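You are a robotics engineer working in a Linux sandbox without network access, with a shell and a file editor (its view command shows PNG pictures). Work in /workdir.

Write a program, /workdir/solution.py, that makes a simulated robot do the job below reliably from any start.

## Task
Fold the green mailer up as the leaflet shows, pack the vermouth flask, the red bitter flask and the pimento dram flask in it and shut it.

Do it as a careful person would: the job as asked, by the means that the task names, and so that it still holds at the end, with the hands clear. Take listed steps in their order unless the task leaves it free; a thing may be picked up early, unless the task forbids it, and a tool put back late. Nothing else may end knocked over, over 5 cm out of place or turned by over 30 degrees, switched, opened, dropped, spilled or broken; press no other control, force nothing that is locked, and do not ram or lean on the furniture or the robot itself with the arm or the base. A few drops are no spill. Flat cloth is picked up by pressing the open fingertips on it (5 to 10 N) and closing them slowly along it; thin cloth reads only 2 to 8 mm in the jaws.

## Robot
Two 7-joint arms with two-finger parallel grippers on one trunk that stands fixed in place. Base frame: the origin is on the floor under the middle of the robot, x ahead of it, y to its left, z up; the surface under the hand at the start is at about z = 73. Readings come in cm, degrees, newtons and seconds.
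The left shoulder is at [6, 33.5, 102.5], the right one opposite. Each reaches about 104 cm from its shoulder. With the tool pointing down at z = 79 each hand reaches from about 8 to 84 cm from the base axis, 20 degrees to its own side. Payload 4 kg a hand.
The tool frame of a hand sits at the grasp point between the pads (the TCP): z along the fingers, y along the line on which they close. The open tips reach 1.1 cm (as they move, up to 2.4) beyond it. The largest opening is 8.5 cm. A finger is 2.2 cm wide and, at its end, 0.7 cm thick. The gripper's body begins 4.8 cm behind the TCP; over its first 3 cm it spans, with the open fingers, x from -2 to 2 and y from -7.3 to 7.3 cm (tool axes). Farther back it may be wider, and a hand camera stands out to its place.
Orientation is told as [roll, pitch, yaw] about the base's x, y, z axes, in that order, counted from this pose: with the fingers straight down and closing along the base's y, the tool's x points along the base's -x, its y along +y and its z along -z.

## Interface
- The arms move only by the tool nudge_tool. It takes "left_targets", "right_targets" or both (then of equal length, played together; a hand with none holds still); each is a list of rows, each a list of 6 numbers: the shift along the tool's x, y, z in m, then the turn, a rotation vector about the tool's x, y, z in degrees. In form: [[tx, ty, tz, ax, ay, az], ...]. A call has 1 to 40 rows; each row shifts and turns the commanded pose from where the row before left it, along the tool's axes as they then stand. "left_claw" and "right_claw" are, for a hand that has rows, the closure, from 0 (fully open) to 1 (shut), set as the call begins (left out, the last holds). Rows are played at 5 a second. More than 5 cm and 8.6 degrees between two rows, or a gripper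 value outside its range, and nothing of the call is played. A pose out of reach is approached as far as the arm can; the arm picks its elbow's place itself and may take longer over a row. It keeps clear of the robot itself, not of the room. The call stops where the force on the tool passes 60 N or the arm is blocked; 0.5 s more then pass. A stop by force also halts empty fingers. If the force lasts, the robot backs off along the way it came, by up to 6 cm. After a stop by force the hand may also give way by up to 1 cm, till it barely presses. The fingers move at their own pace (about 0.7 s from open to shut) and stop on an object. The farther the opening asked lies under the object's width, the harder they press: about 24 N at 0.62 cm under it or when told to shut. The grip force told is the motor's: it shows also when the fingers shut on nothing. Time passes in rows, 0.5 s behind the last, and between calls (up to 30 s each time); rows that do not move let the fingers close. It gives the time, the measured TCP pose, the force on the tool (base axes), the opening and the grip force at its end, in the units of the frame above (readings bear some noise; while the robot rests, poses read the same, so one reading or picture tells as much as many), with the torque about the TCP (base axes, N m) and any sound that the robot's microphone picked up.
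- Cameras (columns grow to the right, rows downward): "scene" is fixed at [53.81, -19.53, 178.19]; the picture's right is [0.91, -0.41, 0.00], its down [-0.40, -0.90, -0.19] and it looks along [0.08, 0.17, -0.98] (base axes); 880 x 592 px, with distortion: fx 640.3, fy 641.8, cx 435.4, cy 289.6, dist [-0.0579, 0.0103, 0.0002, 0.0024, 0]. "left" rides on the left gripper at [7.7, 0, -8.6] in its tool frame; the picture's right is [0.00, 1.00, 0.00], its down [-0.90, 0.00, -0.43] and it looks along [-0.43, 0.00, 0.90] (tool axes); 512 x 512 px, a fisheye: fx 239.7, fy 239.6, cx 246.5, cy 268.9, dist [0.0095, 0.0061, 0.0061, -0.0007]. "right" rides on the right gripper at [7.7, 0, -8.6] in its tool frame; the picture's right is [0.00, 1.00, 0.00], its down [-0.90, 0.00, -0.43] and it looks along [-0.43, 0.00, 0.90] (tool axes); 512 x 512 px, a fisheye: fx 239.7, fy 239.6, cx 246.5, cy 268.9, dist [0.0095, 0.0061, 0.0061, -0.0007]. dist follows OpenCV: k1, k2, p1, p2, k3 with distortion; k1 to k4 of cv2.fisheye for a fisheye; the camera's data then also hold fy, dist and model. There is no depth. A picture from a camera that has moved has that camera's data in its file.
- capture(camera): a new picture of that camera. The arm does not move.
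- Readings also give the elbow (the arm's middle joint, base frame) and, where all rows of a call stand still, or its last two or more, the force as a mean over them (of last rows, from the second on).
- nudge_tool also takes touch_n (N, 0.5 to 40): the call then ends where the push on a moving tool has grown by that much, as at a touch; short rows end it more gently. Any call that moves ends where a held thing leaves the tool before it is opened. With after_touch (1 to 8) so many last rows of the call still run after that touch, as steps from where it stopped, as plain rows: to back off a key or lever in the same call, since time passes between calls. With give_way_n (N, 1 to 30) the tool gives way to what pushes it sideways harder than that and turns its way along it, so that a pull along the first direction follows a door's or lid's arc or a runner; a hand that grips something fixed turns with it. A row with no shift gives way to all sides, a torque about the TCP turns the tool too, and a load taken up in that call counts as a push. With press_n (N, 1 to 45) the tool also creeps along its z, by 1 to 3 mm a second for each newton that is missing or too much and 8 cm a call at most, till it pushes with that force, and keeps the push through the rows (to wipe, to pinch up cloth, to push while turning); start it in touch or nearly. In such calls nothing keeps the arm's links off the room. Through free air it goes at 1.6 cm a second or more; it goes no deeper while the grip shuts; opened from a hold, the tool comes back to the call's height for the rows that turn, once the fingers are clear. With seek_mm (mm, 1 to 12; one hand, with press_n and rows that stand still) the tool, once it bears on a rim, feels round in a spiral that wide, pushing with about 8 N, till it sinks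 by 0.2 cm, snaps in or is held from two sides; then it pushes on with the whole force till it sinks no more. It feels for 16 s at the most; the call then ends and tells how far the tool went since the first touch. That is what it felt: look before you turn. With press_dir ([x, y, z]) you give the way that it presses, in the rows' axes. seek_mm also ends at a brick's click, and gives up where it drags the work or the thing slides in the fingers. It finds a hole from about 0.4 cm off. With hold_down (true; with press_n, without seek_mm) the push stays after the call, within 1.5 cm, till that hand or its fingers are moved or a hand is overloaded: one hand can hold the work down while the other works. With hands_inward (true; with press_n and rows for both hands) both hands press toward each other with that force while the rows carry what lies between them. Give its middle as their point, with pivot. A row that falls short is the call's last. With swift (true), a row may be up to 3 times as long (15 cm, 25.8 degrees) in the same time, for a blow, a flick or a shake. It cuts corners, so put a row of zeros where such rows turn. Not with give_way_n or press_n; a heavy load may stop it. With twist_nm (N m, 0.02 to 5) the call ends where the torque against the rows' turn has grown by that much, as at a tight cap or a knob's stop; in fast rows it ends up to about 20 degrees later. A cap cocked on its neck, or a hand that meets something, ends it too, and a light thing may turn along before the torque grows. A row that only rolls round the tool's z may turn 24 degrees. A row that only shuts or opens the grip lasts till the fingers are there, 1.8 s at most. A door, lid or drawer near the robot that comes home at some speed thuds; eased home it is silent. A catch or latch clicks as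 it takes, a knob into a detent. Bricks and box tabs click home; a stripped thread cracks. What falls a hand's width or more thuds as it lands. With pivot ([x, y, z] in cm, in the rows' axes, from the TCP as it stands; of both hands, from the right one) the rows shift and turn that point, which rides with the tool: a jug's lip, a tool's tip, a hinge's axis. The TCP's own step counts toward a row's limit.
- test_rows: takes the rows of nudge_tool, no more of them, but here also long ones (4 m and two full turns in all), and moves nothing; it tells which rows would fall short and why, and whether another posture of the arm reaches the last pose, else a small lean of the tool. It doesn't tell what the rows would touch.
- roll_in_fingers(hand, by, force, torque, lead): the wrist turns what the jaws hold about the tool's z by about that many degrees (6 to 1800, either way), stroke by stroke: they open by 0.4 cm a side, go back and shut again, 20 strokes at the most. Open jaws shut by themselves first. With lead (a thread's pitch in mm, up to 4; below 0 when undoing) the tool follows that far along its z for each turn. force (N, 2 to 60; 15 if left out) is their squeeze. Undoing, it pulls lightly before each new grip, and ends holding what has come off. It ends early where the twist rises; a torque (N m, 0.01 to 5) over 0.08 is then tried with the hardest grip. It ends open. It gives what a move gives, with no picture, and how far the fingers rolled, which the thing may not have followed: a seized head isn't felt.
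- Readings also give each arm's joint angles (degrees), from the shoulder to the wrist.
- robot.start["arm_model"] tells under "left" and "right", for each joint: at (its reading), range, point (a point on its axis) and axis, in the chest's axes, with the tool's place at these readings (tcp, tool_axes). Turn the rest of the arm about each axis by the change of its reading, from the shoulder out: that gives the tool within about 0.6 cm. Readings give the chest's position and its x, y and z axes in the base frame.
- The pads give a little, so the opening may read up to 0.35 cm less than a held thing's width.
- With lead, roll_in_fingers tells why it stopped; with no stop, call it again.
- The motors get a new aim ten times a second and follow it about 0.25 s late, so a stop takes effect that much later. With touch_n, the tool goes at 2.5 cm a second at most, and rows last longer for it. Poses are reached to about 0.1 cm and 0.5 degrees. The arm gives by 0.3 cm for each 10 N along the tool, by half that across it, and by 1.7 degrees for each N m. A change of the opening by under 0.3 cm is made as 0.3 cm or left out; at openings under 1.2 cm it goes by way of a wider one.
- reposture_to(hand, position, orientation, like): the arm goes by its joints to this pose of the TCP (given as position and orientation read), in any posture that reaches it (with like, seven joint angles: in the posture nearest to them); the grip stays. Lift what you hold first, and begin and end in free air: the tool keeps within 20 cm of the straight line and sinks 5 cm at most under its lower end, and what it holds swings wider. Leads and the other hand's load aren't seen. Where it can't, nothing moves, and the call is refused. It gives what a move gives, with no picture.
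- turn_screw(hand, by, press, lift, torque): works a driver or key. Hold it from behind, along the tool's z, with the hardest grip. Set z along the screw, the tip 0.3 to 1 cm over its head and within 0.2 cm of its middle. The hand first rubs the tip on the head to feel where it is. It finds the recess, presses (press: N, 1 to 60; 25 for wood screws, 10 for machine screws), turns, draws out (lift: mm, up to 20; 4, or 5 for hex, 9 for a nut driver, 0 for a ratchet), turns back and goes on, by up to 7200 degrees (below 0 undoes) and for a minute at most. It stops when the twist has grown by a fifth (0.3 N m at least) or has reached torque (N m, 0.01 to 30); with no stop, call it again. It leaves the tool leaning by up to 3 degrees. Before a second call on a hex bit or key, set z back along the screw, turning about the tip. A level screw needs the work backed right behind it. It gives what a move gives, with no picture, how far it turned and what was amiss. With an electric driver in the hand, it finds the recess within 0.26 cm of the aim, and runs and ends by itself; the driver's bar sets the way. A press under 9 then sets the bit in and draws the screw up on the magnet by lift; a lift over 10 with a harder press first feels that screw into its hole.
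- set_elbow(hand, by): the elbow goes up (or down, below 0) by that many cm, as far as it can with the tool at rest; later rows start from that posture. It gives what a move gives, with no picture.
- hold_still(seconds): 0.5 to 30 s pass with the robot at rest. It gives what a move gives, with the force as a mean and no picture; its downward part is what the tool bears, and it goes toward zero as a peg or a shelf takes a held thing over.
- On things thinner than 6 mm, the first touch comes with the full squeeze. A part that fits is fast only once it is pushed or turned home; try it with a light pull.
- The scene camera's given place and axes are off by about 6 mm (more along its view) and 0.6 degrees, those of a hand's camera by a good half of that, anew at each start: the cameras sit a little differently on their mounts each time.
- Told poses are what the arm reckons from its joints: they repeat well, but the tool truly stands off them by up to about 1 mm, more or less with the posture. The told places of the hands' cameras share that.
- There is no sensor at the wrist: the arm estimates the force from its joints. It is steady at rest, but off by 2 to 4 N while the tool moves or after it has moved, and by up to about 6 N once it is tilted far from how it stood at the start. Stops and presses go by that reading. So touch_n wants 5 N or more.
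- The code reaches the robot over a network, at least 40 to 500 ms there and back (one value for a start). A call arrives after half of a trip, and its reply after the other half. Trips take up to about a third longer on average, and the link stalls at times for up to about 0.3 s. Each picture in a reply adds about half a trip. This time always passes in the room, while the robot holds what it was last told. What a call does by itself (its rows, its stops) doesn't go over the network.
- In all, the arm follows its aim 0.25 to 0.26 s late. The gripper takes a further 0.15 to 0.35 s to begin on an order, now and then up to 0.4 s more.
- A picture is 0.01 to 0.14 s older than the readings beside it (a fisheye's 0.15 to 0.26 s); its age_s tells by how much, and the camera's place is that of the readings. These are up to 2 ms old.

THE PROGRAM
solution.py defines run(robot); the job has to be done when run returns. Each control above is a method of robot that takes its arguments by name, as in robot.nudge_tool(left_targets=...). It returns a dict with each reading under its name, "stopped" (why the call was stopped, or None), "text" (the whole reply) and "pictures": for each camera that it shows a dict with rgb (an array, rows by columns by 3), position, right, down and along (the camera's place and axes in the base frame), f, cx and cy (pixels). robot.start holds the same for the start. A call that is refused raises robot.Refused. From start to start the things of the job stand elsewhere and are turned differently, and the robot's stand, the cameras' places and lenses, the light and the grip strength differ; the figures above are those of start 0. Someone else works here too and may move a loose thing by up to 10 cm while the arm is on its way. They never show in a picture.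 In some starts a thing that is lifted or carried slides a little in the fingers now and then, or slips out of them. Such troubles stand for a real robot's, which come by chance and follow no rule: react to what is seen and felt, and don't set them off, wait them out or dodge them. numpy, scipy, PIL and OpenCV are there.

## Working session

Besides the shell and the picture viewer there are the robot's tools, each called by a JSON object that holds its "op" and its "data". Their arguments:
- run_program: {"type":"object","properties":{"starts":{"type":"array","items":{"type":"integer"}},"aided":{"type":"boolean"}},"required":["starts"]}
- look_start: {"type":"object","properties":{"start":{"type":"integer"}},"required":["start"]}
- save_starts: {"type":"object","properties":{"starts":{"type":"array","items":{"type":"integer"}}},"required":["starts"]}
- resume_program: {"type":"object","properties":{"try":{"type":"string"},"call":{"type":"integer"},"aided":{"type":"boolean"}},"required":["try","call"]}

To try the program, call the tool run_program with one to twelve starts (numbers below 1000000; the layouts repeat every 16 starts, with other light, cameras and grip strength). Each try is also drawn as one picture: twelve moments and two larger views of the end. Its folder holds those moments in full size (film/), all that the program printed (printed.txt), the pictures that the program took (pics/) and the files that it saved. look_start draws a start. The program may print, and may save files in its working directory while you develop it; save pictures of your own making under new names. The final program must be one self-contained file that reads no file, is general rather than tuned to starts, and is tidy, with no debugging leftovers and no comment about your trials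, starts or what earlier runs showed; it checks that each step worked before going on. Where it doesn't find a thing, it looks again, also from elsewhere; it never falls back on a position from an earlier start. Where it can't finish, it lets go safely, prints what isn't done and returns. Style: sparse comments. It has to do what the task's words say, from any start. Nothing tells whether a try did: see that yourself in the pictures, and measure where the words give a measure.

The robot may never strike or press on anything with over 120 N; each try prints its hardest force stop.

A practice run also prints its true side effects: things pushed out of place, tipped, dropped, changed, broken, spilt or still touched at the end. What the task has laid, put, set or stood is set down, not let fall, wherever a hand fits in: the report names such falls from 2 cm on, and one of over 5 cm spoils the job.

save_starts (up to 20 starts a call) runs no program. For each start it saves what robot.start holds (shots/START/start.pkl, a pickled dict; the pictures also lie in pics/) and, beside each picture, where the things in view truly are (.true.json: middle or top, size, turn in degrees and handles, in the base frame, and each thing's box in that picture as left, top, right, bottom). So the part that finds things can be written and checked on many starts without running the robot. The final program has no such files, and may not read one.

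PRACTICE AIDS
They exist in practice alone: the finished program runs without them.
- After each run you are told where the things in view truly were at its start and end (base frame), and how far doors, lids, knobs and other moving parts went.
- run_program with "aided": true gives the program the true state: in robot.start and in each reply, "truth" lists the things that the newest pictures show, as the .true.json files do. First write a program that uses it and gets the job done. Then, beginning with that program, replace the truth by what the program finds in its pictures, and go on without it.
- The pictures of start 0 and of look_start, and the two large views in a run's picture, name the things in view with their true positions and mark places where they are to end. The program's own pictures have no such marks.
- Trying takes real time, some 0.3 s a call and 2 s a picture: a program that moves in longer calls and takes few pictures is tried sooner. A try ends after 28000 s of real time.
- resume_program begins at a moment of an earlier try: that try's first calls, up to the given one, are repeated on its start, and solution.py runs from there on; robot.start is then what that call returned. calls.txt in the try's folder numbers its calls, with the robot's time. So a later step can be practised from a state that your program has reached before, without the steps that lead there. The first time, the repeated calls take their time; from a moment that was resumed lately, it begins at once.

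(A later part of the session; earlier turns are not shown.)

```bash
cd /workdir; sed -n 520,870p dev/p4_job.py; cat dev/debug.py; cat dev/build.py
```

```text
        path += [pose(first, (first, a), (low, b)) for a, b in ((bite, 0), (bite, bite), (-0.3, bite))]
        for angle in np.linspace(math.degrees(math.asin(first / length)), top, 11)[1:]:
            edge = length * cos_sin(angle)[1]
            z = edge - np.interp(angle, (25, 45), (first, max(first, 1.3)))
            depth = bite * np.interp(angle, (15, 35), (1, 0.2))
            path.append(pose(edge, (z, np.interp(angle, (15, 30), (-0.3, depth))), (z, depth),
                             np.interp(z, (0.1, 1.2), (0, 15))))
        if push:
            self.arms.move(s, path, press_n=push, press_dir=[*map(float, turn.T @ -out)])
            path = [self.arms.pose(s)]
        else:
            self.arms.move(s, path)
            path = [pose(z, (z - 1.3, 0), (z - 1.3, 0), 15)
                    for z in length * np.sin(np.radians(np.linspace(top, 17, 4)[1:]))]
        self.arms.travel(s, path + [shifted(path[-1], 3 * out)])

    def to_front(self):
        self.arms.travel(RIGHT, [tip((20, -8, 19), CAM_IN[RIGHT]), tip((12, -14, 12), CAM_BACK)])

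    def from_front(self):
        self.rest(RIGHT, shifted(self.arms.pose(RIGHT), 12 * Z), tip((18, -9, 19), CAM_IN[RIGHT]))

    def break_back_crease(self, attempt):
        """Lifting the base against the held back wall leaves the lid standing off the table."""
        self.pin(LEFT, 4, 8.6, lean(LEFT, 35, CAM_IN[LEFT]))
        self.to_front()
        self.lift_edge(RIGHT, CAM_BACK, np.array([5, 5.9, 0]), -Y, 17.3, 1.6, 52,
                       (0.5, 0.8, 0.3)[attempt])
        self.arms.let_up(LEFT)
        self.from_front()
        self.rest(LEFT, shifted(self.arms.pose(LEFT), 14 * Z))

    def fold_back_wall(self, attempt):
        turn = lean(RIGHT, 55, CAM_IN[RIGHT])

        def behind(angle, radius=18.0, x=6.0):
            cos, sin = cos_sin(angle)
            off = np.interp(angle, (0, 60, 90, 180), (2.7, 2, 1.25, 1.2))
            return tip((x, 5.9 + radius * cos + off * sin, 0.15 + radius * sin - off * cos), turn)

        if self.box["back"] < 10:
            self.break_back_crease(attempt)
        self.pin(LEFT, -8.3, -4.3, lean(LEFT, 58, CAM_IN[LEFT]), 14, {"back": 17})
        if self.box["back"] < 10:
            raise Failed("the lid has not come off the table")
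        start = max(self.box["back"] - 4, 11)
        entry = behind(start, 19, 11)
        self.arms.travel(RIGHT, [shifted(entry, 10 * Z + 10 * X), shifted(entry, 2 * X + 0.5 * Z), entry], 0)
        self.arms.move(RIGHT, [behind(a, np.interp(a, (13, 40), (19, 18)), np.interp(a, (13, 40), (7, 6)))
                               for a in np.arange(start, 143, 8)] + [behind(143)])
        self.arms.wait(8)
        self.arms.move(RIGHT, [behind(a) for a in np.linspace(140, 55, 12)])
        self.rest(RIGHT, shifted(self.arms.pose(RIGHT), 16 * X + 2 * Y + 3 * Z))
        self.unpin(LEFT, np.array([-8, 0, 4]))

    def fold_front_wall(self, attempt):
        turn = rot(X, 8) @ lean(RIGHT, 10, CAM_BACK)

        def pushing(angle):
            cos, sin = cos_sin(angle)
            radius = 5.4 if angle <= 90 else 3.8
            z = np.interp(angle, (15, 56, 90, 91, 130), (-1, -1.2, -1.6, 0, 0.15))
            corner = np.array([-3, -5.9 - radius * cos - 0.15 * sin, z + 0.15 + radius * sin - 0.15 * cos])
            return tip(corner - 1.1 * turn[:, 0], turn)

        holder = lean(LEFT, 55, CAM_FRONT)
        self.arms.travel(LEFT, [tip((-20, 0, 12), holder), tip((-13, 2.5, 7), holder)], 0)
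        self.pin(LEFT, -8, 2.5, holder, above=3)
        self.to_front()
        if self.box["front"] < 10:
            self.lift_edge(RIGHT, CAM_BACK, np.array([-4.7, -5.9, 0]), -Y, 5.5, 0.55, 50, 0,
                           push=(12, 14, 10)[attempt])
            self.look({"front": 14})
        if self.box["front"] > 8:
            self.arms.travel(RIGHT, [shifted(pushing(15), -1.5 * Y)], 0)
            self.arms.move(RIGHT, [pushing(a) for a in (*np.linspace(15, 90, 8), 100, 112, 124, 135, 138)])
            self.arms.wait(8)
            self.arms.move(RIGHT, [pushing(a) for a in np.linspace(135, 55, 8)])
        self.from_front()
        self.unpin(LEFT, np.array([-12, -2, 8]))

    def sweep(self, s, turn, crease, toward, radius, angles):
        """Shut fingers behind a flap with an upright crease, folding it toward +Y or -Y."""
        path = []
        for angle in angles:
            cos, sin = cos_sin(angle)
            reach = np.interp(angle, (80, 95), (radius, radius - 0.35))
            path.append(tip(crease + reach * np.array([s * cos, toward * sin, 0])
                            + 0.15 * np.array([s * sin, -toward * cos, 0])
                            - toward * 1.1 * np.clip(4 * cos, -1, 1) * Y, turn))
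        return path

    def fold_ears(self, s, attempt):
        turn = lean(s, 55, CAM_FRONT)
        self.pin_base(-s)
        self.arms.travel(s, [tip((22 * s, -6, 10), turn)], 0)
        for wall, toward in (("front", 1), ("back", -1)):
            out = 5.9 + 2.2 / math.tan(math.radians(self.box[wall] - 1))
            crease = np.array([9.9 * s, -toward * out, 2.2])
            entry = self.sweep(s, turn, crease, toward, 4, [-25])[0]
            self.arms.travel(s, [shifted(entry, 4 * s * X + Z), entry])
            self.arms.move(s, self.sweep(s, turn, crease, toward, 4, np.linspace(-15, 160, 14)))
            self.arms.wait(6)
            self.arms.move(s, self.sweep(s, turn, crease, toward, 4, np.linspace(150, 70, 5))
                           + [tip((17.5 * s, 0, 3), turn)])
        self.rest(s)
        self.unpin_base(-s)

    def raise_side(self, s, start, top):
        def under(angle):
            cos, sin = cos_sin(angle)
            return tip((s * (10.35 + 10.3 * cos), 0, 10.3 * sin - 0.4),
                       lean(s, np.interp(angle, (18, 45), (43, 55)), CAM_FRONT))

        entry = under(start)
        self.arms.travel(s, [shifted(entry, 5 * s * X + 3 * Z), shifted(entry, 3 * s * X - Z)], 0)
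        self.arms.move(s, [shifted(entry, -Z)] + [under(a) for a in np.linspace(start, top, 9)])
        return under

    def lift_side(self, s, attempt):
        """Gives the side flap a set, so that a finger can get behind it."""
        self.pin_base(-s)
        if self.box[SIDE[s] + " outer"] < 15:
            self.arms.travel(s, [tip((23 * s, 0, 14), CAM_IN[s])], 5.6)
            self.lift_edge(s, CAM_IN[s], 9.8 * s * X, s * X, 11.9, 1.2, 65, (0.5, 0.8, 0.3)[attempt], 5.6)
        under = self.raise_side(s, 18, 92)
        self.arms.wait(2)
        self.rest(s, under(60), under(35), shifted(under(35), 4 * s * X))
        self.unpin_base(-s)

    def pin_ears(self, s):
        """Pressing the ears of one end down pulls the front and back walls upright."""
        turn = CAM_IN[s]
        self.arms.travel(s, [tip((13 * s, -2, 13), turn, JAWS), tip((9.6 * s, 0, 8), turn, JAWS)], JAWS)
        self.arms.move(s, [tip((9.6 * s, 0, 5.7), turn, JAWS)])
        for width, x, z in ((7, 9.4, 5.5), (5.5, 9.1, 5.2), (4, 8.8, 4.7)):
            self.arms.move(s, [tip((x * s, 0, z), turn, width)] * 2, width)
        self.arms.press(s, self.arms.pose(s), 25, hold_down=True)
        if self.look({"front": 91, "back": 91}) > 1.2 or min(self.box["front"], self.box["back"]) < 84:
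            raise Failed("the walls are not held upright")

    def roll_side(self, s, attempt):
        """Rolls the side wall over the ears and snaps its tabs into the base."""
        arms, first = self.arms, -s not in self.rolled()
        if first:
            self.pin_ears(-s)
        else:
            self.pin_base(-s)
        start = max(self.box[SIDE[s] + " outer"] - 12, 18)
        stages = [(15, 48, 4.8), (30, 41, 4.8), (45, 35, 4.8), (70, 33, 4.2), (90, 27, 4.2)]
        if self.box[SIDE[s] + " inner"] < 20:
            self.raise_side(s, start, 80)
            behind = jaws_rolling(s, 0, 55, 4.6)
            arms.move(s, [shifted(behind, 2.2 * s * X)] * 3 + [behind], 5.2)
        else:
            # A wall that has sprung back is bent already: the outer finger stands it up again.
            path = [jaws_at_wall(s, 58, 5.2, 4.4 * sin, 9.95 + 4.4 * cos)
                    for cos, sin in map(cos_sin, np.linspace(min(start, 45), 90, 6))]
            arms.travel(s, [shifted(path[0], 10 * s * X + 3 * Z)], 5.2)
            arms.move(s, path)
            stages = stages[3:]
        arms.move(s, [jaws_rolling(s, *stage) for stage in stages])
        if first:
            arms.move(-s, [shifted(arms.pose(-s), 0.6 * Z)])
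            arms.move(-s, [shifted(arms.local(arms.measured(-s)), 1.1 * Z)])
        arms.move(s, [jaws_rolling(s, 92, 27, 2.3, 3.1)], 3.1)
        arms.move(s, [jaws_rolling(s, 115, 18, 2.5, 3.1), jaws_at_wall(s, 5, 3.1, 4)])
        arms.move(s, [jaws_at_wall(s, 0, 3.1, z) for z in (2.6, 0.9, 0.9)] + [jaws_at_wall(s, 0, 2, 1.1)])
        clicks = arms.clicks
        for _ in range(3):
            arms.move(s, [jaws_at_wall(s, 0, w, z)
                          for w, z in ((1.6, 1.3), (1.2, 1.5), *[(0.95, 1.8)] * 3)], 0)
            for z in (0.6, 0, -0.5):
                if arms.clicks > clicks or arms.play({s: [jaws_at_wall(s, 0, 0.95, z)] * 2}, {}):
                    break
            arms.move(s, [jaws_at_wall(s, 0, 1.4, 1.2)] * 3, 1.7)
            if arms.clicks > clicks:
                break
        arms.move(s, [jaws_at_wall(s, 0, 0.95, 1.2)] * 2, 2.6)
        arms.travel(s, [shifted(arms.pose(s), 8 * Z)])
        arms.travel(s, [tip((9.45 * s, 0, z), CAM_FRONT) for z in (9, 8, 7.5, 6.4)], 0)
        arms.press(s, tip((9.45 * s, 0, 6), CAM_FRONT), 35)
        arms.wait(3)
        arms.let_up(s)
        self.rest(s, shifted(arms.pose(s), 4 * Z))
        self.unpin(-s, np.array([-6 * s, -2, 12]))

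    # ------------------------------------------------------------ shutting

    def pin_wall(self, s):
        turn = lean(s, 42, CAM_FRONT)
        self.arms.travel(s, [tip((16 * s, -5, 13), turn)]
                         + [tip((9 * s, -2.5, z), turn) for z in (8.5, 6.8)], 0)
        self.arms.press(s, tip((9 * s, -2.5, 6.4), turn), 22, hold_down=True)
        self.check_still()

    def unpin_wall(self, s):
        self.unpin(s, np.array([10 * s, -2, 6]))

    def fold_wing(self, s, attempt):
        turn, crease = lean(s, 70, CAM_FRONT), np.array([8.95 * s, 5.9, 10.3])
        self.pin_wall(-s)
        entry = self.sweep(s, turn, crease, -1, 3.6, [-35])[0]
        self.arms.travel(s, [tip((19 * s, 0, 12), turn), shifted(entry, 5 * s * X + Z), entry], 0)
        path = self.sweep(s, turn, crease, -1, 3.6, np.linspace(-15, 162, 14))
        self.arms.move(s, [shifted(pose, y * Y) for pose, y in zip(path, np.linspace(-0.3, 0.7, 14))])
        self.arms.wait(6)
        self.rest(s, *self.sweep(s, turn, crease, -1, 3.6, np.linspace(150, 70, 5)),
                  tip((17.5 * s, 0, 11), turn))
        self.unpin_wall(-s)

    def lid_top(self):
        """The middle of the crease between lid and tuck."""
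        hinge = np.array([0, 5.9, 0.15]) + rot(X, self.box["back"]) @ (5.5 * Y)
        return hinge + rot(X, self.box["back"] + self.box["lid"]) @ (11.45 * Y)

    def fold_tuck(self, attempt):
        """Turns the tuck over in a pinch from the side, then creases it between the jaws."""
        arms, side_on = self.arms, lean(RIGHT, 72, CAM_IN[RIGHT])
        self.pin_wall(LEFT)
        crease = self.lid_top()

        def pinching(angle, x=5.4):
            point, turn = tip((x, 0, 2.9), side_on, 0.3)
            return crease + rot(X, angle) @ point, rot(X, angle) @ turn

        def astride(width, z):
            return tip((2, crease[1] + 0.2 - width / 2, z), CAM_IN[RIGHT], width)

        if self.box["tuck"] < 45:
            start = self.box["back"] + self.box["lid"] + self.box["tuck"] - 90
            arms.travel(RIGHT, [tip((20, 0, 19), lean(RIGHT, 65, rot(Z, -45) @ CAM_FRONT)),
                                pinching(start, 16), pinching(start)], 5.1)
            arms.move(RIGHT, [pinching(start)] * 4, 0)
            arms.move(RIGHT, [pinching(a) for a in np.linspace(start, 122, 17)])
            arms.wait(4)
            arms.move(RIGHT, [pinching(a) for a in np.linspace(115, 75, 6)])
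            arms.move(RIGHT, [pinching(75)] * 3, 2.1)
            arms.travel(RIGHT, [pinching(75, 18)])
        arms.travel(RIGHT, [tip((18, 0, 24), lean(RIGHT, 30, rot(Z, -45) @ CAM_FRONT)),
                            astride(3.8, 24), astride(3.8, 20)], 3.8)
        arms.move(RIGHT, [astride(3.8, 16.5), astride(3.8, 14), astride(2.6, 13.2)])
        arms.move(RIGHT, [astride(2.6, 13.2), astride(2.6, 13.2), astride(1.4, 13)], 2.6)
        arms.move(RIGHT, [astride(1.4, 13)] + [astride(0.7, 13)] * 3, 0)
        arms.wait(6)
        arms.move(RIGHT, [astride(0.7, 13.5), astride(4, 14.5), astride(JAWS, 14.6), astride(JAWS, 14.6)], JAWS)
        self.rest(RIGHT, astride(JAWS, 25), tip((18, 0, 25), CAM_IN[RIGHT]))
        self.unpin_wall(LEFT)

    def shut_lid(self, attempt):
        """The far finger swings the lid down while the near one steers the tuck in."""
        arms, hinge = self.arms, np.array([2, 6.05, 5.65])

        def on_lid(angle, tilt, width, radius=9.0):
            point = hinge + rot(X, angle) @ (0, 0.15, radius) - rot(X, tilt) @ Y * width / 2
            return tip(point, rot(X, tilt) @ CAM_IN[RIGHT], width)

        def swinging(angles):
            return [on_lid(a, np.interp(a, (30, 60), (0, 22)), JAWS) for a in angles]

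        self.pin_wall(LEFT)
        start = self.box["back"] + self.box["lid"] - 90
        entry = swinging([start - 6])[0]
        arms.travel(RIGHT, [tip((18, 0, 25), CAM_IN[RIGHT]), shifted(entry, 9 * Z), entry], JAWS)
        arms.move(RIGHT, swinging(np.linspace(start, max(start, 50), 8)))
        self.unpin_wall(LEFT)
        arms.move(RIGHT, swinging((55, 60)))
        for width in (4.5, 3.2):
            arms.move(RIGHT, [on_lid(60, 22, width)] * 2, width)
        arms.move(RIGHT, [on_lid(a, a - 38, 3.2) for a in (64, 68, 73)])
        arms.move(RIGHT, [on_lid(73, 35, 5)] * 2, 5)
        arms.move(RIGHT, [on_lid(74, 10, 5), on_lid(76, -5, 5), on_lid(84, -12, 5)])
        arms.move(RIGHT, [on_lid(84, -12, w) for w in (3, 1, 0)] + [on_lid(85, 0, 0, 9.5)], 0)
        arms.move(RIGHT, [on_lid(91, 0, 0, 9.5)])
        arms.press(RIGHT, arms.pose(RIGHT), (35, 42, 45)[attempt], rows=8)
        arms.wait(2)
        arms.let_up(RIGHT)
        self.rest(RIGHT, *(shifted(arms.pose(RIGHT), z * Z) for z in (1, 3, 6, 16)))

    # ------------------------------------------------------------ the whole

    def prepare(self):
        self.survey()
        for s in SIDE:
            self.arms.reposture(s)
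            self.rest_upright(s)
        if self.site_cost(self.box) < self.site_cost(self.site) + 3:
            self.site = {key: self.box[key] for key in self.site}
        self.look()
        self.keep_in_place(3)
        self.calibrate()

    def steps(self):
        def angle(name):
            return self.box[name]

        def ears(s):
            names = [f"{SIDE[s]} {wall} ear" for wall in ("front", "back")]
            self.attempt(f"fold the {SIDE[s]} ears in", lambda n: self.fold_ears(s, n),
                         [{names[0]: 90, names[1]: 90, "front": 70, "back": 70}],
                         lambda: min(map(angle, names)) > 60)

        def side(s):
            outer, top, inner = (f"{SIDE[s]} {name}" for name in ("outer", "top", "inner"))
            self.attempt(f"raise the {SIDE[s]} wall", lambda n: self.lift_side(s, n),
                         [{outer: 45}], lambda: angle(outer) > 25)
            self.attempt(f"roll the {SIDE[s]} wall in", lambda n: self.roll_side(s, n),
                         [{outer: 90, top: 90, inner: 90, "back": 88}, {outer: 52, top: 55, inner: 45}],
                         lambda: angle(outer) > 80 and angle(inner) > 80)
            self.box.update({outer: 89.5, "front": 90, "back": 89},
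                            **{f"{SIDE[s]} {wall} ear": 90 for wall in ("front", "back")})

        def wing(s):
            name = SIDE[s] + " wing"
            self.attempt(f"fold the {SIDE[s]} wing in", lambda n: self.fold_wing(s, n),
                         [{name: 95}], lambda: angle(name) > 80)

        return [
            self.prepare,
            lambda: self.attempt("fold the back wall up", self.fold_back_wall,
                                 [{"back": 77}], lambda: angle("back") > 62),
            lambda: self.attempt("fold the front wall up", self.fold_front_wall,
                                 [{"front": 77}, {"front": 14}], lambda: angle("front") > 62),
            lambda: ears(LEFT), lambda: ears(RIGHT),
            lambda: side(RIGHT), lambda: side(LEFT),
            self.pack,
            lambda: wing(LEFT), lambda: wing(RIGHT),
            lambda: self.attempt("fold the tuck", self.fold_tuck,
                                 [{"tuck": 100}, {"tuck": 60}], lambda: angle("tuck") > 85),
            lambda: self.attempt("shut the lid", self.shut_lid,
                                 [{"lid": 90}, {"lid": 55}], lambda: angle("lid") > 84),
        ]


def run(robot):
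    job = Job(robot)
    try:
        for step in job.steps():
            step()
    except (Failed, robot.Refused) as trouble:
        print(f"Not done: {trouble}")
        job.withdraw()


# ================= DEV ONLY
import pickle, sys, traceback
SHORT={'front':'F','back':'B','lid':'L','tuck':'T'}
TRUE={'front':'front wall','back':'back wall','lid':'lid','tuck':'tuck flap'}
for _s in ('left','right'):
    for _a,_b,_c in (('front ear','front ear','fe'),('back ear','back ear','be'),('outer','outer wall','o'),('top','wall top','t'),('inner','inner wall','i'),('wing','lid wing','w')):
        SHORT[f'{_s} {_a}']=_s[0]+_c;TRUE[f'{_s} {_a}']=f'{_s} {_b}'
class Dev:
    def __init__(s,robot):
        s.time=0;s.r=robot;s.start=robot.start;s.Refused=robot.Refused;s.n=N0;s.log=open('log.txt','w');s.T={};s.seen={};s.shown={};s.job=None;s.upd(robot.start);s.pics=[];s.looks=open('looks.pkl','wb')
    def upd(s,r):
        t={x['name']:x for x in r.get('truth',[])};s.T.update(t);s.seen.update(t)
    def P(s,*a): print(*a,file=s.log,flush=True)
    def angles(s,T): return {k:T['green mailer '+v]['now'] for k,v in TRUE.items() if 'green mailer '+v in T}
    def changes(s):
        o=[]
        for k,v in s.angles(s.T).items():
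            if abs(v-s.shown.get(k,0))>=2.5: s.shown[k]=v;o.append('%s=%.0f'%(SHORT[k],v))
        for k,t in s.T.items():
            if k=='green mailer' or 'flask' in k:
                v=np.array([*t['centre'],t['yaw'],t.get('tilt',0)],float)
                if k not in s.shown or np.max(np.abs(v-s.shown[k])/(.35,.35,.5,2,4))>1:
                    s.shown[k]=v;o.append('%s(%.1f,%.1f,%.1f y%.0f t%.0f)'%(k[0].upper() if 'flask' in k else 'box',*v))
        return ' '.join(o)
    def __getattr__(s,name):
        def call(**k):
            r=getattr(s.r,name)(**k);s.n+=1;s.upd(r)
            f=sys._getframe(1)
            while f and (f.f_locals.get('self').__class__.__name__=='Arms' or f.f_code.co_name in('view','views','haul','<listcomp>','<lambda>','rest')): f=f.f_back
            o='%d %s:%d'%(s.n,f.f_code.co_name,f.f_lineno)
            if name=='capture':
                s.pics.append((k['camera'],s.n));c=s.changes()
                if c: s.P(o,'cap',c)
                return r
            a=s.job.arms
            for h in ('left','right'):
                if h+'_targets' in k:
                    o+=' %s %.1f,%.1f,%.1f f%.0f,%.0f,%.0f w%.1f'%(h[0],*(a.turn.T@(r[h+'_position']-a.origin)),*(a.turn.T@r[h+'_ft_force']),r[h+'_gripper_width'])
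                    if r[h+'_grasp_force']>12 and r[h+'_gripper_width']>0.2: o+=' g%.0f'%r[h+'_grasp_force']
            ex=[l for l in r['text'].split('\n') if not l.startswith(('left_','right_','time','chest','left joints','right joints','stopped'))]
            st=r['stopped'] or ''
            st='TOUCH' if 'as much as was asked' in st else 'LEFT' if 'held thing left' in st else 'STOP '+st if st else ''
            s.P(o,'|',s.changes(),st,*ex);s.time=r['time']
            return r
        return call
    def report(s,tag,*extra):
        j=s.job;m=s.seen.get('green mailer');o='## %s n=%d t=%.0f sup %.2f'%(tag,s.n,s.time,getattr(j,'support',0))
        if m and j.box: o+=' err %.2f,%.2f,%.1f'%(j.box['x']-m['centre'][0],j.box['y']-m['centre'][1],wrap(j.box['yaw']-m['yaw']))
        A=s.angles(s.seen)
        if j.box: o+=' '+' '.join('%s %.0f/%s'%(SHORT[k],j.box[k],'%.0f'%A[k] if k in A else '?') for k in SHORT if (abs(j.box[k]-A[k])>4 if k in A else False) or any(k in g for g in extra))
        s.P(o)
        pickle.dump(dict(tag=tag,n=s.n,pics=s.pics,truth=s.seen,guesses=extra,box=j.box,site=j.site,mounts=dict(j.mounts),flasks=dict(j.flasks),table=j.table,aim=dict(j.arms.aim)),s.looks);s.looks.flush()
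        s.pics=[];s.seen={}
def _wrap(name):
    f=getattr(Job,name)
    def g(self,*a):
        self.robot.seen={} if name!='survey' else self.robot.seen
        try: return f(self,*a)
        finally: self.robot.report(name,*a)
    setattr(Job,name,g)
for _n in ('look','survey','calibrate'): _wrap(_n)
def run(robot):
    global print
    d=Dev(robot);job=d.job=Job(d);_p=print
    def print(*a,**k):
        if k: _p(*a,**k)
        else: _p('>>',*a,file=d.log,flush=True)
    if STATE:
        st=pickle.loads(STATE);job.mounts.update(st['mounts']);job.site=st['site'];job.flasks=st['flasks'];job.table=st['table'];job.adopt(st['box']);job.seen=[]
    try:
        if CUSTOM: CUSTOM(job)
        for i,step in list(enumerate(job.steps()))[FIRST:LAST]:
            d.P('==== step',i,'from call',d.n,*[[round(x) for x in job.arms.reading(h,'joint angles')] for h in(-1,1)]);step()
            if i==0: d.P('site',job.site)
        d.P('==== END at',d.n)
    except Exception as e:
        d.P('==== FAILED',repr(e),traceback.format_exc()[-700:] if not isinstance(e,Failed) else '')
        try: job.withdraw()
        except Exception as e: d.P(repr(e))
#!/usr/bin/env python3
# build.py [final] | [first last] [run_dir call] [custom.py]
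import sys,pickle,glob
a=sys.argv[1:];D='/workdir/dev/'
src=''.join(open(D+f).read() for f in ('p1_geom.py','p2_vision.py','p3_arms.py','p4_job.py'))
if a[:1]!=['final']:
    first,last=(int(a[0]),int(a[1])) if a else (0,99);state=None;n0=0;custom='CUSTOM=None\n'
    if len(a)>3:
        n0=int(a[3]);f=open(glob.glob('/workdir/runs/'+a[2]+'*')[0]+'/looks.pkl','rb');L=[]
        try:
            while True: L.append(pickle.load(f))
        except EOFError: pass
        st=[l for l in L if l['n']<=n0][-1];st.pop('truth');state=pickle.dumps(st)
    if len(a)>4: custom=open(D+a[4]).read()
    src+=open(D+'debug.py').read()+f'FIRST,LAST,N0={first},{last},{n0}\nSTATE={state!r}\n'+custom
open('/workdir/solution.py','w').write(src);compile(src,'solution.py','exec');print(len(src.split('\n')),'lines')
```

```bash
cd /workdir; cat dev/p2_vision.py
```

```text
# ---------------------------------------------------------------- pictures

def sample(image, pixels):
    pixels = pixels.astype(np.float32)
    return cv2.remap(image, pixels[..., 0], pixels[..., 1], cv2.INTER_LINEAR)


class View:
    """A picture, with its pixels told apart as green card, wood or neither."""

    def __init__(self, camera, picture, mounts):
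        self.camera, self.picture, self.mounts = camera, picture, mounts
        self.place = np.array(picture["position"], float)
        self.axes = np.column_stack([picture[k] for k in ("right", "down", "along")])
        rgb = cv2.GaussianBlur(np.asarray(picture["rgb"], np.float32), (0, 0), 0.7)
        red, green, blue = np.moveaxis(np.log(rgb + 5), 2, 0)
        self.colour = np.dstack([0.35 * green, red - green, blue - green])
        warm, light = red - blue, rgb[..., 1]
        self.green = np.where(warm < 0.95, np.clip((2 * green - red - blue) / 0.66, 0, 1), 0)
        wood_warm = np.percentile(warm[(light > 55) & (self.green < 0.3)], 70)
        wood = (warm > 0.62 * wood_warm) & (warm < wood_warm + 0.3) & (self.green < 0.4)
        self.wood = (wood & (light > 0.36 * np.median(light[wood & (light > 55)]))).astype(np.float32)
        self.votes = (self.green > 0.5) - self.wood

    def project(self, points):
        mount = self.mounts[self.camera]
        local = ((points - self.place) @ self.axes - mount[:3]) @ cv2.Rodrigues(np.radians(mount[3:]))[0]
        x, y, z = np.moveaxis(local, -1, 0)
        k = self.picture["dist"]
        if self.picture["model"] == "fisheye":
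            r = np.hypot(x, y) + 1e-9
            t = np.minimum(np.arctan2(r, z), 1.5)
            t = t * (1 + t**2 * (k[0] + t**2 * (k[1] + t**2 * (k[2] + t**2 * k[3]))))
            u, v = x * t / r, y * t / r
        else:
            a, b = x / z, y / z
            q = a * a + b * b
            gain = 1 + q * (k[0] + q * (k[1] + q * k[4]))
            u = a * gain + 2 * k[2] * a * b + k[3] * (q + 2 * a * a)
            v = b * gain + 2 * k[3] * a * b + k[2] * (q + 2 * b * b)
        p = self.picture
        return np.stack([p["f"] * u + p["cx"], p["fy"] * v + p["cy"]], -1)

    def faces(self, rims):
        """Which face of the card each rim point shows to the camera."""
        points, normals = rims
        return np.sign(np.einsum("ij,ij->i", self.place - points, normals))[:, None]

    def outline(self, rims, faces):
        return self.project(rims[0] + rims[1] * faces * CARD / 2)

    def silhouette(self, pixels):
        mask = np.zeros(self.green.shape, np.uint8)
        for ring in np.split(np.rint(pixels * 8).astype(np.int32), RIM_ENDS[:-1]):
            cv2.fillPoly(mask, [ring], 1, shift=3)
        return mask

    def agreement(self, rims):
        """Green less wood under the model, in square cm."""
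        mask = self.silhouette(self.outline(rims, self.faces(rims)))
        scale = np.linalg.norm(rims[0][:RIM_ENDS[0]].mean(0) - self.place) / self.picture["f"]
        return cv2.mean(self.votes, mask)[0] * cv2.countNonZero(mask) * scale**2

    def edges(self, rims, reach):
        """Pairs points of the model's silhouette with the nearest edge from green to wood."""
        faces = self.faces(rims)
        pixels = self.outline(rims, faces)
        mask = self.silhouette(pixels).astype(np.float32)
        ahead = np.vstack([np.roll(ring, -1, 0) - np.roll(ring, 1, 0)
                           for ring in np.split(pixels, RIM_ENDS[:-1])])
        out = ahead[:, ::-1] * (-1, 1) * faces / (np.linalg.norm(ahead, axis=1, keepdims=True) + 1e-9)
        steps = np.arange(-reach - 3, reach + 3.1, 0.5)
        lines = pixels[:, None] + steps[None, :, None] * out[:, None]
        covered, middle = sample(mask, lines), len(steps) // 2
        on_edge = (covered[:, middle + 4:middle + 7].max(1) < 0.1) & (covered[:, middle - 5] > 0.9)
        green, wood = sample(self.green, lines), sample(self.wood, lines)
        inside, outside = green[:, :-11], green[:, 11:]
        level = (inside + outside) / 2
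        before, after = green[:, 5:-6] - level, green[:, 6:-5] - level
        found = (inside > 0.55) & (wood[:, 11:] > 0.9) & (before >= 0) & (after < 0)
        offset = np.where(found, steps[5:-6] + 0.5 * before / np.maximum(before - after, 1e-6), 99)
        offset = offset[np.arange(len(offset)), np.abs(offset).argmin(1)]
        paired = on_edge & (offset < 99)
        wrong = (wood[:, middle - 6] > 0.9) | (green[:, middle + 6] > 0.7)
        return {"index": np.flatnonzero(paired), "faces": faces[paired], "out": out[paired],
                "target": (pixels + offset[:, None] * out)[paired],
                "close": int(np.sum(on_edge & (np.abs(offset) < 2))),
                "wrong": int(np.sum(on_edge & wrong & (np.abs(offset) >= 2)))}


def agreement(views, state):
    rims = rims_of(state)
    return sum(view.agreement(rims) for view in views)


def search(views, state, spans, rounds=3):
    """Coarse fit: tries each free value over its span in turn, then ever nearer."""
    best = agreement(views, state)
    for scale in 0.4 ** np.arange(rounds):
        for name, span in spans.items():
            middle = state[name]
            for change in (0.25, -0.25, 0.5, -0.5, 0.75, -0.75, 1, -1):
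                trial = {**state, name: middle + change * span * scale}
                score = agreement(views, trial)
                if score > best + 0.3:
                    state, best = trial, score
    return state


def relocate(views, state):
    """Coarse fit of the pose after the mailer has been moved."""
    shifts = np.arange(-12, 13, 3)
    guesses = [{**state, "x": state["x"] + dx, "y": state["y"] + dy, "yaw": state["yaw"] + turn}
               for dx in shifts for dy in shifts for turn in (0, -20, 20)]
    return search(views, max(guesses, key=lambda guess: agreement(views, guess)),
                  {"x": 3, "y": 3, "yaw": 16}, rounds=4)


def refine(views, state, spreads, calibrate=False):
    """Fine fit to the edges, also of the cameras' mounts if asked. Gives the state and its support."""
    names, mounts = list(spreads), views[0].mounts
    cameras = sorted({view.camera for view in views}) if calibrate else []
    start = np.array([state[n] for n in names] + [0.0] * 6 * len(cameras))
    spread = np.array([spreads[n] for n in names] + [0.3] * 6 * len(cameras))

    def unpack(values):
        for i, camera in enumerate(cameras):
            mounts[camera] = values[len(names) + 6 * i:][:6].copy()
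        return {**state, **dict(zip(names, values))}

    def residuals(values):
        points, normals = rims_of(unpack(values))
        errors = np.concatenate([
            np.sum((view.outline((points[p["index"]], normals[p["index"]]), p["faces"])
                    - p["target"]) * p["out"], axis=1) for view, p in zip(views, pairs)])
        errors = errors / (1 + (errors / tolerance) ** 2) ** 0.4
        return np.concatenate([errors, (values - start) / spread])

    values = np.concatenate([start[:len(names)], *(mounts[c] for c in cameras)])
    for reach, tolerance in ((9, 4.0), (5, 2.0), (3, 1.0), (3, 1.0)):
        rims = rims_of(unpack(values))
        pairs = [view.edges(rims, reach) for view in views]
        values = least_squares(residuals, values, x_scale=spread, max_nfev=6).x
    close, wrong = (sum(p[key] for p in pairs) for key in ("close", "wrong"))
    return unpack(values), close / (close + wrong + 10)


def grid(origin, turn, half, step):
    """Points of a plane as an image; columns run along its x, rows along its y."""
    xs, ys = (np.arange(-h, h + step / 2, step) for h in half)
    return origin + xs[None, :, None] * turn[:, 0] + ys[:, None, None] * turn[:, 1]


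ROOM = grid(np.array([52.0, 8.0, TABLE]), np.eye(3), (46, 62), 0.5)


def table_map(views, layer):
    return np.max([sample(getattr(view, layer), view.project(ROOM)) for view in views], axis=0)


def find_blank(views):
    green = cv2.morphologyEx((table_map(views, "green") > 0.6).astype(np.uint8), cv2.MORPH_OPEN,
                             np.ones((9, 9), np.uint8))
    count, labels, stats, _ = cv2.connectedComponentsWithStats(green)
    if count < 2:
        return None, 0
    middle = ROOM[labels == 1 + stats[1:, cv2.CC_STAT_AREA].argmax()].mean(0)
    guesses = []
    for yaw in range(-270, 90, 10):
        x, y, _ = middle - rot(Z, yaw) @ (4.3 * Y)
        guesses.append({**FLAT, "x": x, "y": y, "yaw": yaw})
    guesses.sort(key=lambda state: -agreement(views, state))
    found = [search(views, state, {"x": 4, "y": 4, "yaw": 10}) for state in guesses[:4]]
    best = max(found, key=lambda state: agreement(views, state))
    return refine(views, best, {"x": 3, "y": 3, "yaw": 10}, calibrate=True)


# Glass, paper, and band with cap, as View.colour gives them relative to the paper.
FLASKS = {
    "vermouth": ((-0.35, 0.15, -0.1), (0, 0, 0), (-0.2, -0.5, -0.33)),
    "red bitter": ((-0.38, 0.38, -0.08), (0, 0, 0), (-0.35, 0.9, -0.05)),
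    "pimento dram": ((-0.32, 0.2, -0.15), (0, 0, 0), (-0.05, 0.18, -0.85)),
}
FLASK_TOP = 2.2
BODY = -1.15


def flask_pattern(heading, step):
    """Where a lying flask shows glass, paper and its own colour; its cap points to heading."""
    plane = grid(np.zeros(3), np.eye(3), (step * round(4.8 / step),) * 2, step) @ rot(Z, heading)
    along, across = plane[..., 0], np.abs(plane[..., 1])

    def patch(half, low, high):
        return (across <= half) & (along >= low) & (along <= high)

    colour = (patch(1.4, -0.35, 1.15) & ~patch(0.5, -0.3, 0.9)) | patch(0.7, 2.9, 4.05)
    return patch(1.95, -4.15, 1.9) & ~patch(1.6, -3.75, 1.35), patch(1.4, -3.05, -0.65), colour


def match_flasks(view, plane, headings, kinds):
    """Best (score, middle, heading) for each kind of flask whose top lies in this plane."""
    step = np.linalg.norm(plane[0, 1] - plane[0, 0])
    image = sample(view.colour, view.project(plane))
    power = np.sum(image**2, axis=2)
    best = {kind: (0.0, None, 0.0) for kind in kinds}
    for heading in headings:
        parts = np.array(flask_pattern(heading, step), np.float32)
        areas = parts.sum((1, 2))
        sums = np.array([cv2.filter2D(image, -1, part) for part in parts])
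        spread = cv2.filter2D(power, -1, parts.sum(0)) - np.sum(sums.sum(0) ** 2, axis=2) / areas.sum()
        for kind in kinds:
            look = np.array(FLASKS[kind], np.float32)
            look -= areas @ look / areas.sum()
            contrast = float(areas @ np.sum(look**2, axis=1))
            shared = np.einsum("pijc,pc->ij", sums, look)
            score = shared / np.sqrt(contrast * np.maximum(spread, 0.45 * contrast))
            at = np.unravel_index(score.argmax(), score.shape)
            if score[at] > best[kind][0]:
                best[kind] = (float(score[at]), plane[at] - FLASK_TOP * Z, float(heading))
    return best


def focus_flask(view, kind, found, reach=1.5):
    """Sharpens a rough find."""
    _, middle, heading = found
    plane = grid(middle + FLASK_TOP * Z, np.eye(3), (5 + reach,) * 2, 0.125)
    return match_flasks(view, plane, heading + np.arange(-15, 16, 2.5), [kind])[kind]


def find_flasks(views, kinds, plane=None):
    if plane is None:
        plane = grid(np.array([50.0, 0.0, TABLE + FLASK_TOP]), np.eye(3), (36, 52), 0.4)
    best = {}
    for view in views:
        for kind, found in match_flasks(view, plane, range(0, 360, 15), kinds).items():
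            found = focus_flask(view, kind, found)
            if found[0] > best.get(kind, (0.78,))[0]:
                best[kind] = found
    return best


def cells(points):
    """Column and row of points of the table in ROOM."""
    return np.rint((points[..., :2] - ROOM[0, 0, :2]) / 0.5).astype(np.int32)


def footprint(state):
    mask = np.zeros(ROOM.shape[:2], np.uint8)
    for ring in np.split(cells(rims_of(state)[0]), RIM_ENDS[:-1]):
        cv2.fillPoly(mask, [ring], 1)
    return mask


def open_table(views, state):
    """Where the table is bare or under the blank, without holes of a flask's size."""
    bare = cv2.morphologyEx((table_map(views, "wood") > 0.6).astype(np.uint8), cv2.MORPH_OPEN,
                            np.ones((5, 5), np.uint8))
    bare = cv2.morphologyEx(bare | footprint(state), cv2.MORPH_CLOSE, np.ones((17, 17), np.uint8))
    labels = cv2.connectedComponents(bare)[1]
    column, row = cells(frame_of(state)[0])
    return (labels == labels[row, column]).astype(np.uint8)


def clearance(mask):
    """Distance in cm from each cell to the nearest cell outside the mask."""
    return 0.5 * cv2.distanceTransform(mask.astype(np.uint8), cv2.DIST_L2, 5)
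```

```bash
cd /workdir; cat dev/show.sh; ls runs/034_start2 runs/034_start2/film; awk '/step 11/{f=1} f' runs/034_start2/log.txt | cut -c1-220 | head -90
```

```text
#!/bin/bash
# usage: show.sh RUN [grep -E pattern] [tail n]
cd /workdir
for d in runs/$1*; do echo "--- $d"; grep -E "${2:-.}" $d/log.txt | tail -${3:-400} | cut -c1-${W:-190}; done
runs/034_start2:
calls.txt
film
film.png
log.txt
looks.pkl
pics
printed.txt
solution.py

runs/034_start2/film:
00_0s.png
01_58s.png
02_98s.png
03_196s.png
04_286s.png
05_418s.png
06_477s.png
07_590s.png
08_666s.png
09_751s.png
10_829s.png
11_876s.png
==== step 11 from call 415 [-77, 90, -118, 114, 52, 76, 144] [-48, 50, -86, 128, 45, 17, 127]
416 pin_wall:1256 l -10.5,-2.6,8.4 f-0,0,1 w0.0 |  
417 pin_wall:1258 l -10.7,-2.6,7.7 f-0,-6,22 w0.0 |  
## look n=420 t=750 sup 0.95 err 0.20,0.15,-0.3 ri 90/86
421 shut_lid:1328 r 2.0,1.6,15.9 f2,-1,0 w8.5 |  
422 shut_lid:1329 r 2.0,-5.1,11.6 f2,3,0 w8.5 | L=46 
423 unpin:787 l -10.6,-2.6,7.8 f-1,-2,6 w0.0 |  
424 unpin:788 l -19.7,-9.4,22.5 f-1,0,0 w0.0 | B=91 
425 shut_lid:1331 r 2.0,-6.0,9.8 f1,-0,2 w8.5 | L=55 box(47.4,13.5,73.1 y-97 t0) R(47.0,7.9,74.4 y-98 t0) 
426 shut_lid:1333 r 2.0,-4.5,11.5 f1,2,-0 w4.6 | P(47.9,13.9,74.4 y-97 t0) 
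427 shut_lid:1333 r 2.0,-4.0,11.8 f0,-0,1 w3.3 | T=120 
428 shut_lid:1334 r 2.0,-5.2,9.4 f1,-0,1 w3.2 | L=69 
429 shut_lid:1335 r 2.1,-5.7,8.8 f0,1,2 w5.0 | L=66 T=109 box(46.4,13.6,73.1 y-98 t0) V(48.1,19.6,74.4 y-97 t0) R(46.2,7.9,74.4 y-98 t0) P(47.2,14.0,74.4 y-97 t0) 
430 shut_lid:1336 r 1.9,-4.7,9.9 f1,2,6 w5.1 | L=74 T=102 box(45.9,13.6,73.1 y-98 t0) 
431 shut_lid:1337 r 1.5,-2.5,10.6 f2,0,2 w0.0 | box(48.5,13.8,73.1 y-97 t0) V(50.2,19.9,74.4 y-96 t0) R(48.5,8.2,74.4 y-98 t0) P(49.4,14.2,74.4 y-96 t0) LEFT
432 shut_lid:1337 r 1.5,-2.8,10.5 f-2,6,16 w0.0 |  
433 shut_lid:1338 r 1.5,-2.8,10.4 f2,5,32 w0.0 |  
434 shut_lid:1339 r 1.5,-2.8,10.4 f3,4,35 w0.0 |  
435 shut_lid:1340 |  
436 shut_lid:1341 r 1.5,-2.8,10.4 f-1,6,21 w0.0 |  
437 shut_lid:1342 r 23.5,-4.1,21.3 f1,-1,-1 w0.0 | L=45 box(47.8,13.4,73.1 y-97 t0) V(49.5,19.2,74.4 y-96 t0) R(47.9,7.7,74.4 y-98 t0) P(48.8,13.8,74.4 y-96 t0) 
## look n=440 t=784 sup 0.97 err 0.20,0.06,0.1 L 48/45 ri 90/86
441 stand_up:733 r 23.2,-4.5,21.2 f0,-1,-1 w0.0 |  
442 rest_upright:737 r 21.3,-6.1,24.3 f0,0,-2 w0.0 |  
443 rest_upright:738 r 22.8,-4.3,22.6 f1,0,-1 w0.0 |  
444 pin_wall:1256 l -10.5,-2.5,8.6 f-1,1,2 w0.0 |  
445 pin_wall:1258 l -10.5,-2.6,7.7 f0,-2,20 w0.0 |  
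## look n=448 t=794 sup 0.93 err 0.21,0.06,-0.1 ri 90/86
449 shut_lid:1328 r 2.0,-4.1,13.0 f1,1,-0 w8.5 |  
450 shut_lid:1329 r 2.0,-5.1,11.5 f1,1,1 w8.5 |  
451 unpin:787 l -10.5,-2.6,7.8 f-1,-1,7 w0.0 |  
452 unpin:788 l -20.1,-9.6,22.6 f-1,0,2 w0.0 |  
453 shut_lid:1331 r 2.0,-6.0,9.6 f0,-1,0 w8.5 | L=57 
454 shut_lid:1333 r 2.0,-4.6,11.4 f1,0,1 w4.6 |  
455 shut_lid:1333 r 2.0,-4.1,11.7 f1,0,-0 w3.1 | T=114 
456 shut_lid:1334 r 2.0,-5.2,9.4 f1,-3,2 w3.0 | L=71 
457 shut_lid:1335 r 2.0,-5.8,8.6 f1,0,2 w5.1 | T=103 
458 shut_lid:1336 r 2.0,-4.9,9.4 f0,1,0 w5.1 | L=82 
459 shut_lid:1337 r 2.0,-3.5,9.0 f-0,-0,0 w0.0 |  
460 shut_lid:1338 r 2.0,-3.5,8.0 f1,-1,1 w0.0 | L=90 
461 shut_lid:1339 r 2.0,-3.5,7.6 f16,-9,42 w0.0 |  
462 shut_lid:1340 |  
463 shut_lid:1341 r 2.0,-3.5,7.7 f10,-6,26 w0.0 |  
464 shut_lid:1342 r 22.8,-4.1,21.2 f0,-1,-1 w0.0 | L=56 
## look n=467 t=828 sup 0.97 err 0.14,0.14,-0.5 L 60/56 ri 90/86
468 stand_up:733 r 22.8,-3.8,21.2 f1,0,-0 w0.0 |  
469 rest_upright:737 r 21.4,-5.7,24.4 f2,0,-2 w0.0 |  
470 rest_upright:738 r 22.9,-3.9,22.6 f-0,-1,-0 w0.0 |  
471 pin_wall:1256 l -10.5,-2.4,8.5 f0,0,1 w0.0 |  
472 pin_wall:1258 l -10.5,-2.4,7.7 f-0,-4,21 w0.0 |  
## look n=475 t=839 sup 0.95 err 0.18,0.13,-0.4 ri 90/86
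476 shut_lid:1328 r 2.0,-5.0,11.4 f2,-0,-0 w8.5 |  
477 shut_lid:1329 r 2.0,-5.8,10.4 f-0,-1,0 w8.5 |  
478 unpin:787 l -10.6,-2.4,7.8 f-1,1,4 w0.0 |  
479 unpin:788 l -20.2,-9.6,22.5 f-1,1,1 w0.0 |  
480 shut_lid:1331 r 2.0,-6.1,9.8 f0,1,-1 w8.5 |  
481 shut_lid:1333 r 2.0,-4.6,11.6 f2,-1,-2 w4.5 |  
482 shut_lid:1333 r 2.0,-4.1,11.9 f2,-1,0 w3.0 | T=110 
483 shut_lid:1334 r 2.0,-5.3,9.5 f2,-0,-1 w3.1 | L=71 
484 shut_lid:1335 r 2.0,-5.9,8.8 f2,0,-1 w5.0 | T=102 
485 shut_lid:1336 r 1.9,-4.5,10.1 f3,3,8 w5.2 | L=75 
486 shut_lid:1337 r 1.5,-3.3,10.8 f0,0,21 w0.0 | box(49.6,13.6,73.1 y-95 t0) V(51.0,19.5,74.4 y-94 t0) R(49.8,8.0,74.4 y-96 t0) P(50.4,14.1,74.4 y-94 t0) 
487 shut_lid:1338 r 1.5,-3.3,10.7 f6,-2,36 w0.0 |  
488 shut_lid:1339 r 1.6,-3.3,10.6 f9,-4,46 w0.0 | lw=100 
489 shut_lid:1340 | lw=103 V(51.0,19.1,74.4 y-94 t0) 
490 shut_lid:1341 r 1.6,-3.3,10.5 f4,-2,29 w0.0 |  
491 shut_lid:1342 r 1.8,-3.5,14.7 f2,-0,-1 w0.0 | L=56 lw=98 box(49.2,13.3,73.1 y-95 t0) V(50.6,18.7,74.4 y-93 t0) LEFT
492 shut_lid:1342 r 22.8,-4.0,22.6 f0,-1,-3 w0.0 |  
## look n=495 t=875 sup 0.96 err 0.22,0.15,0.2 L 59/56
==== FAILED Failed('could not shut the lid') 
```

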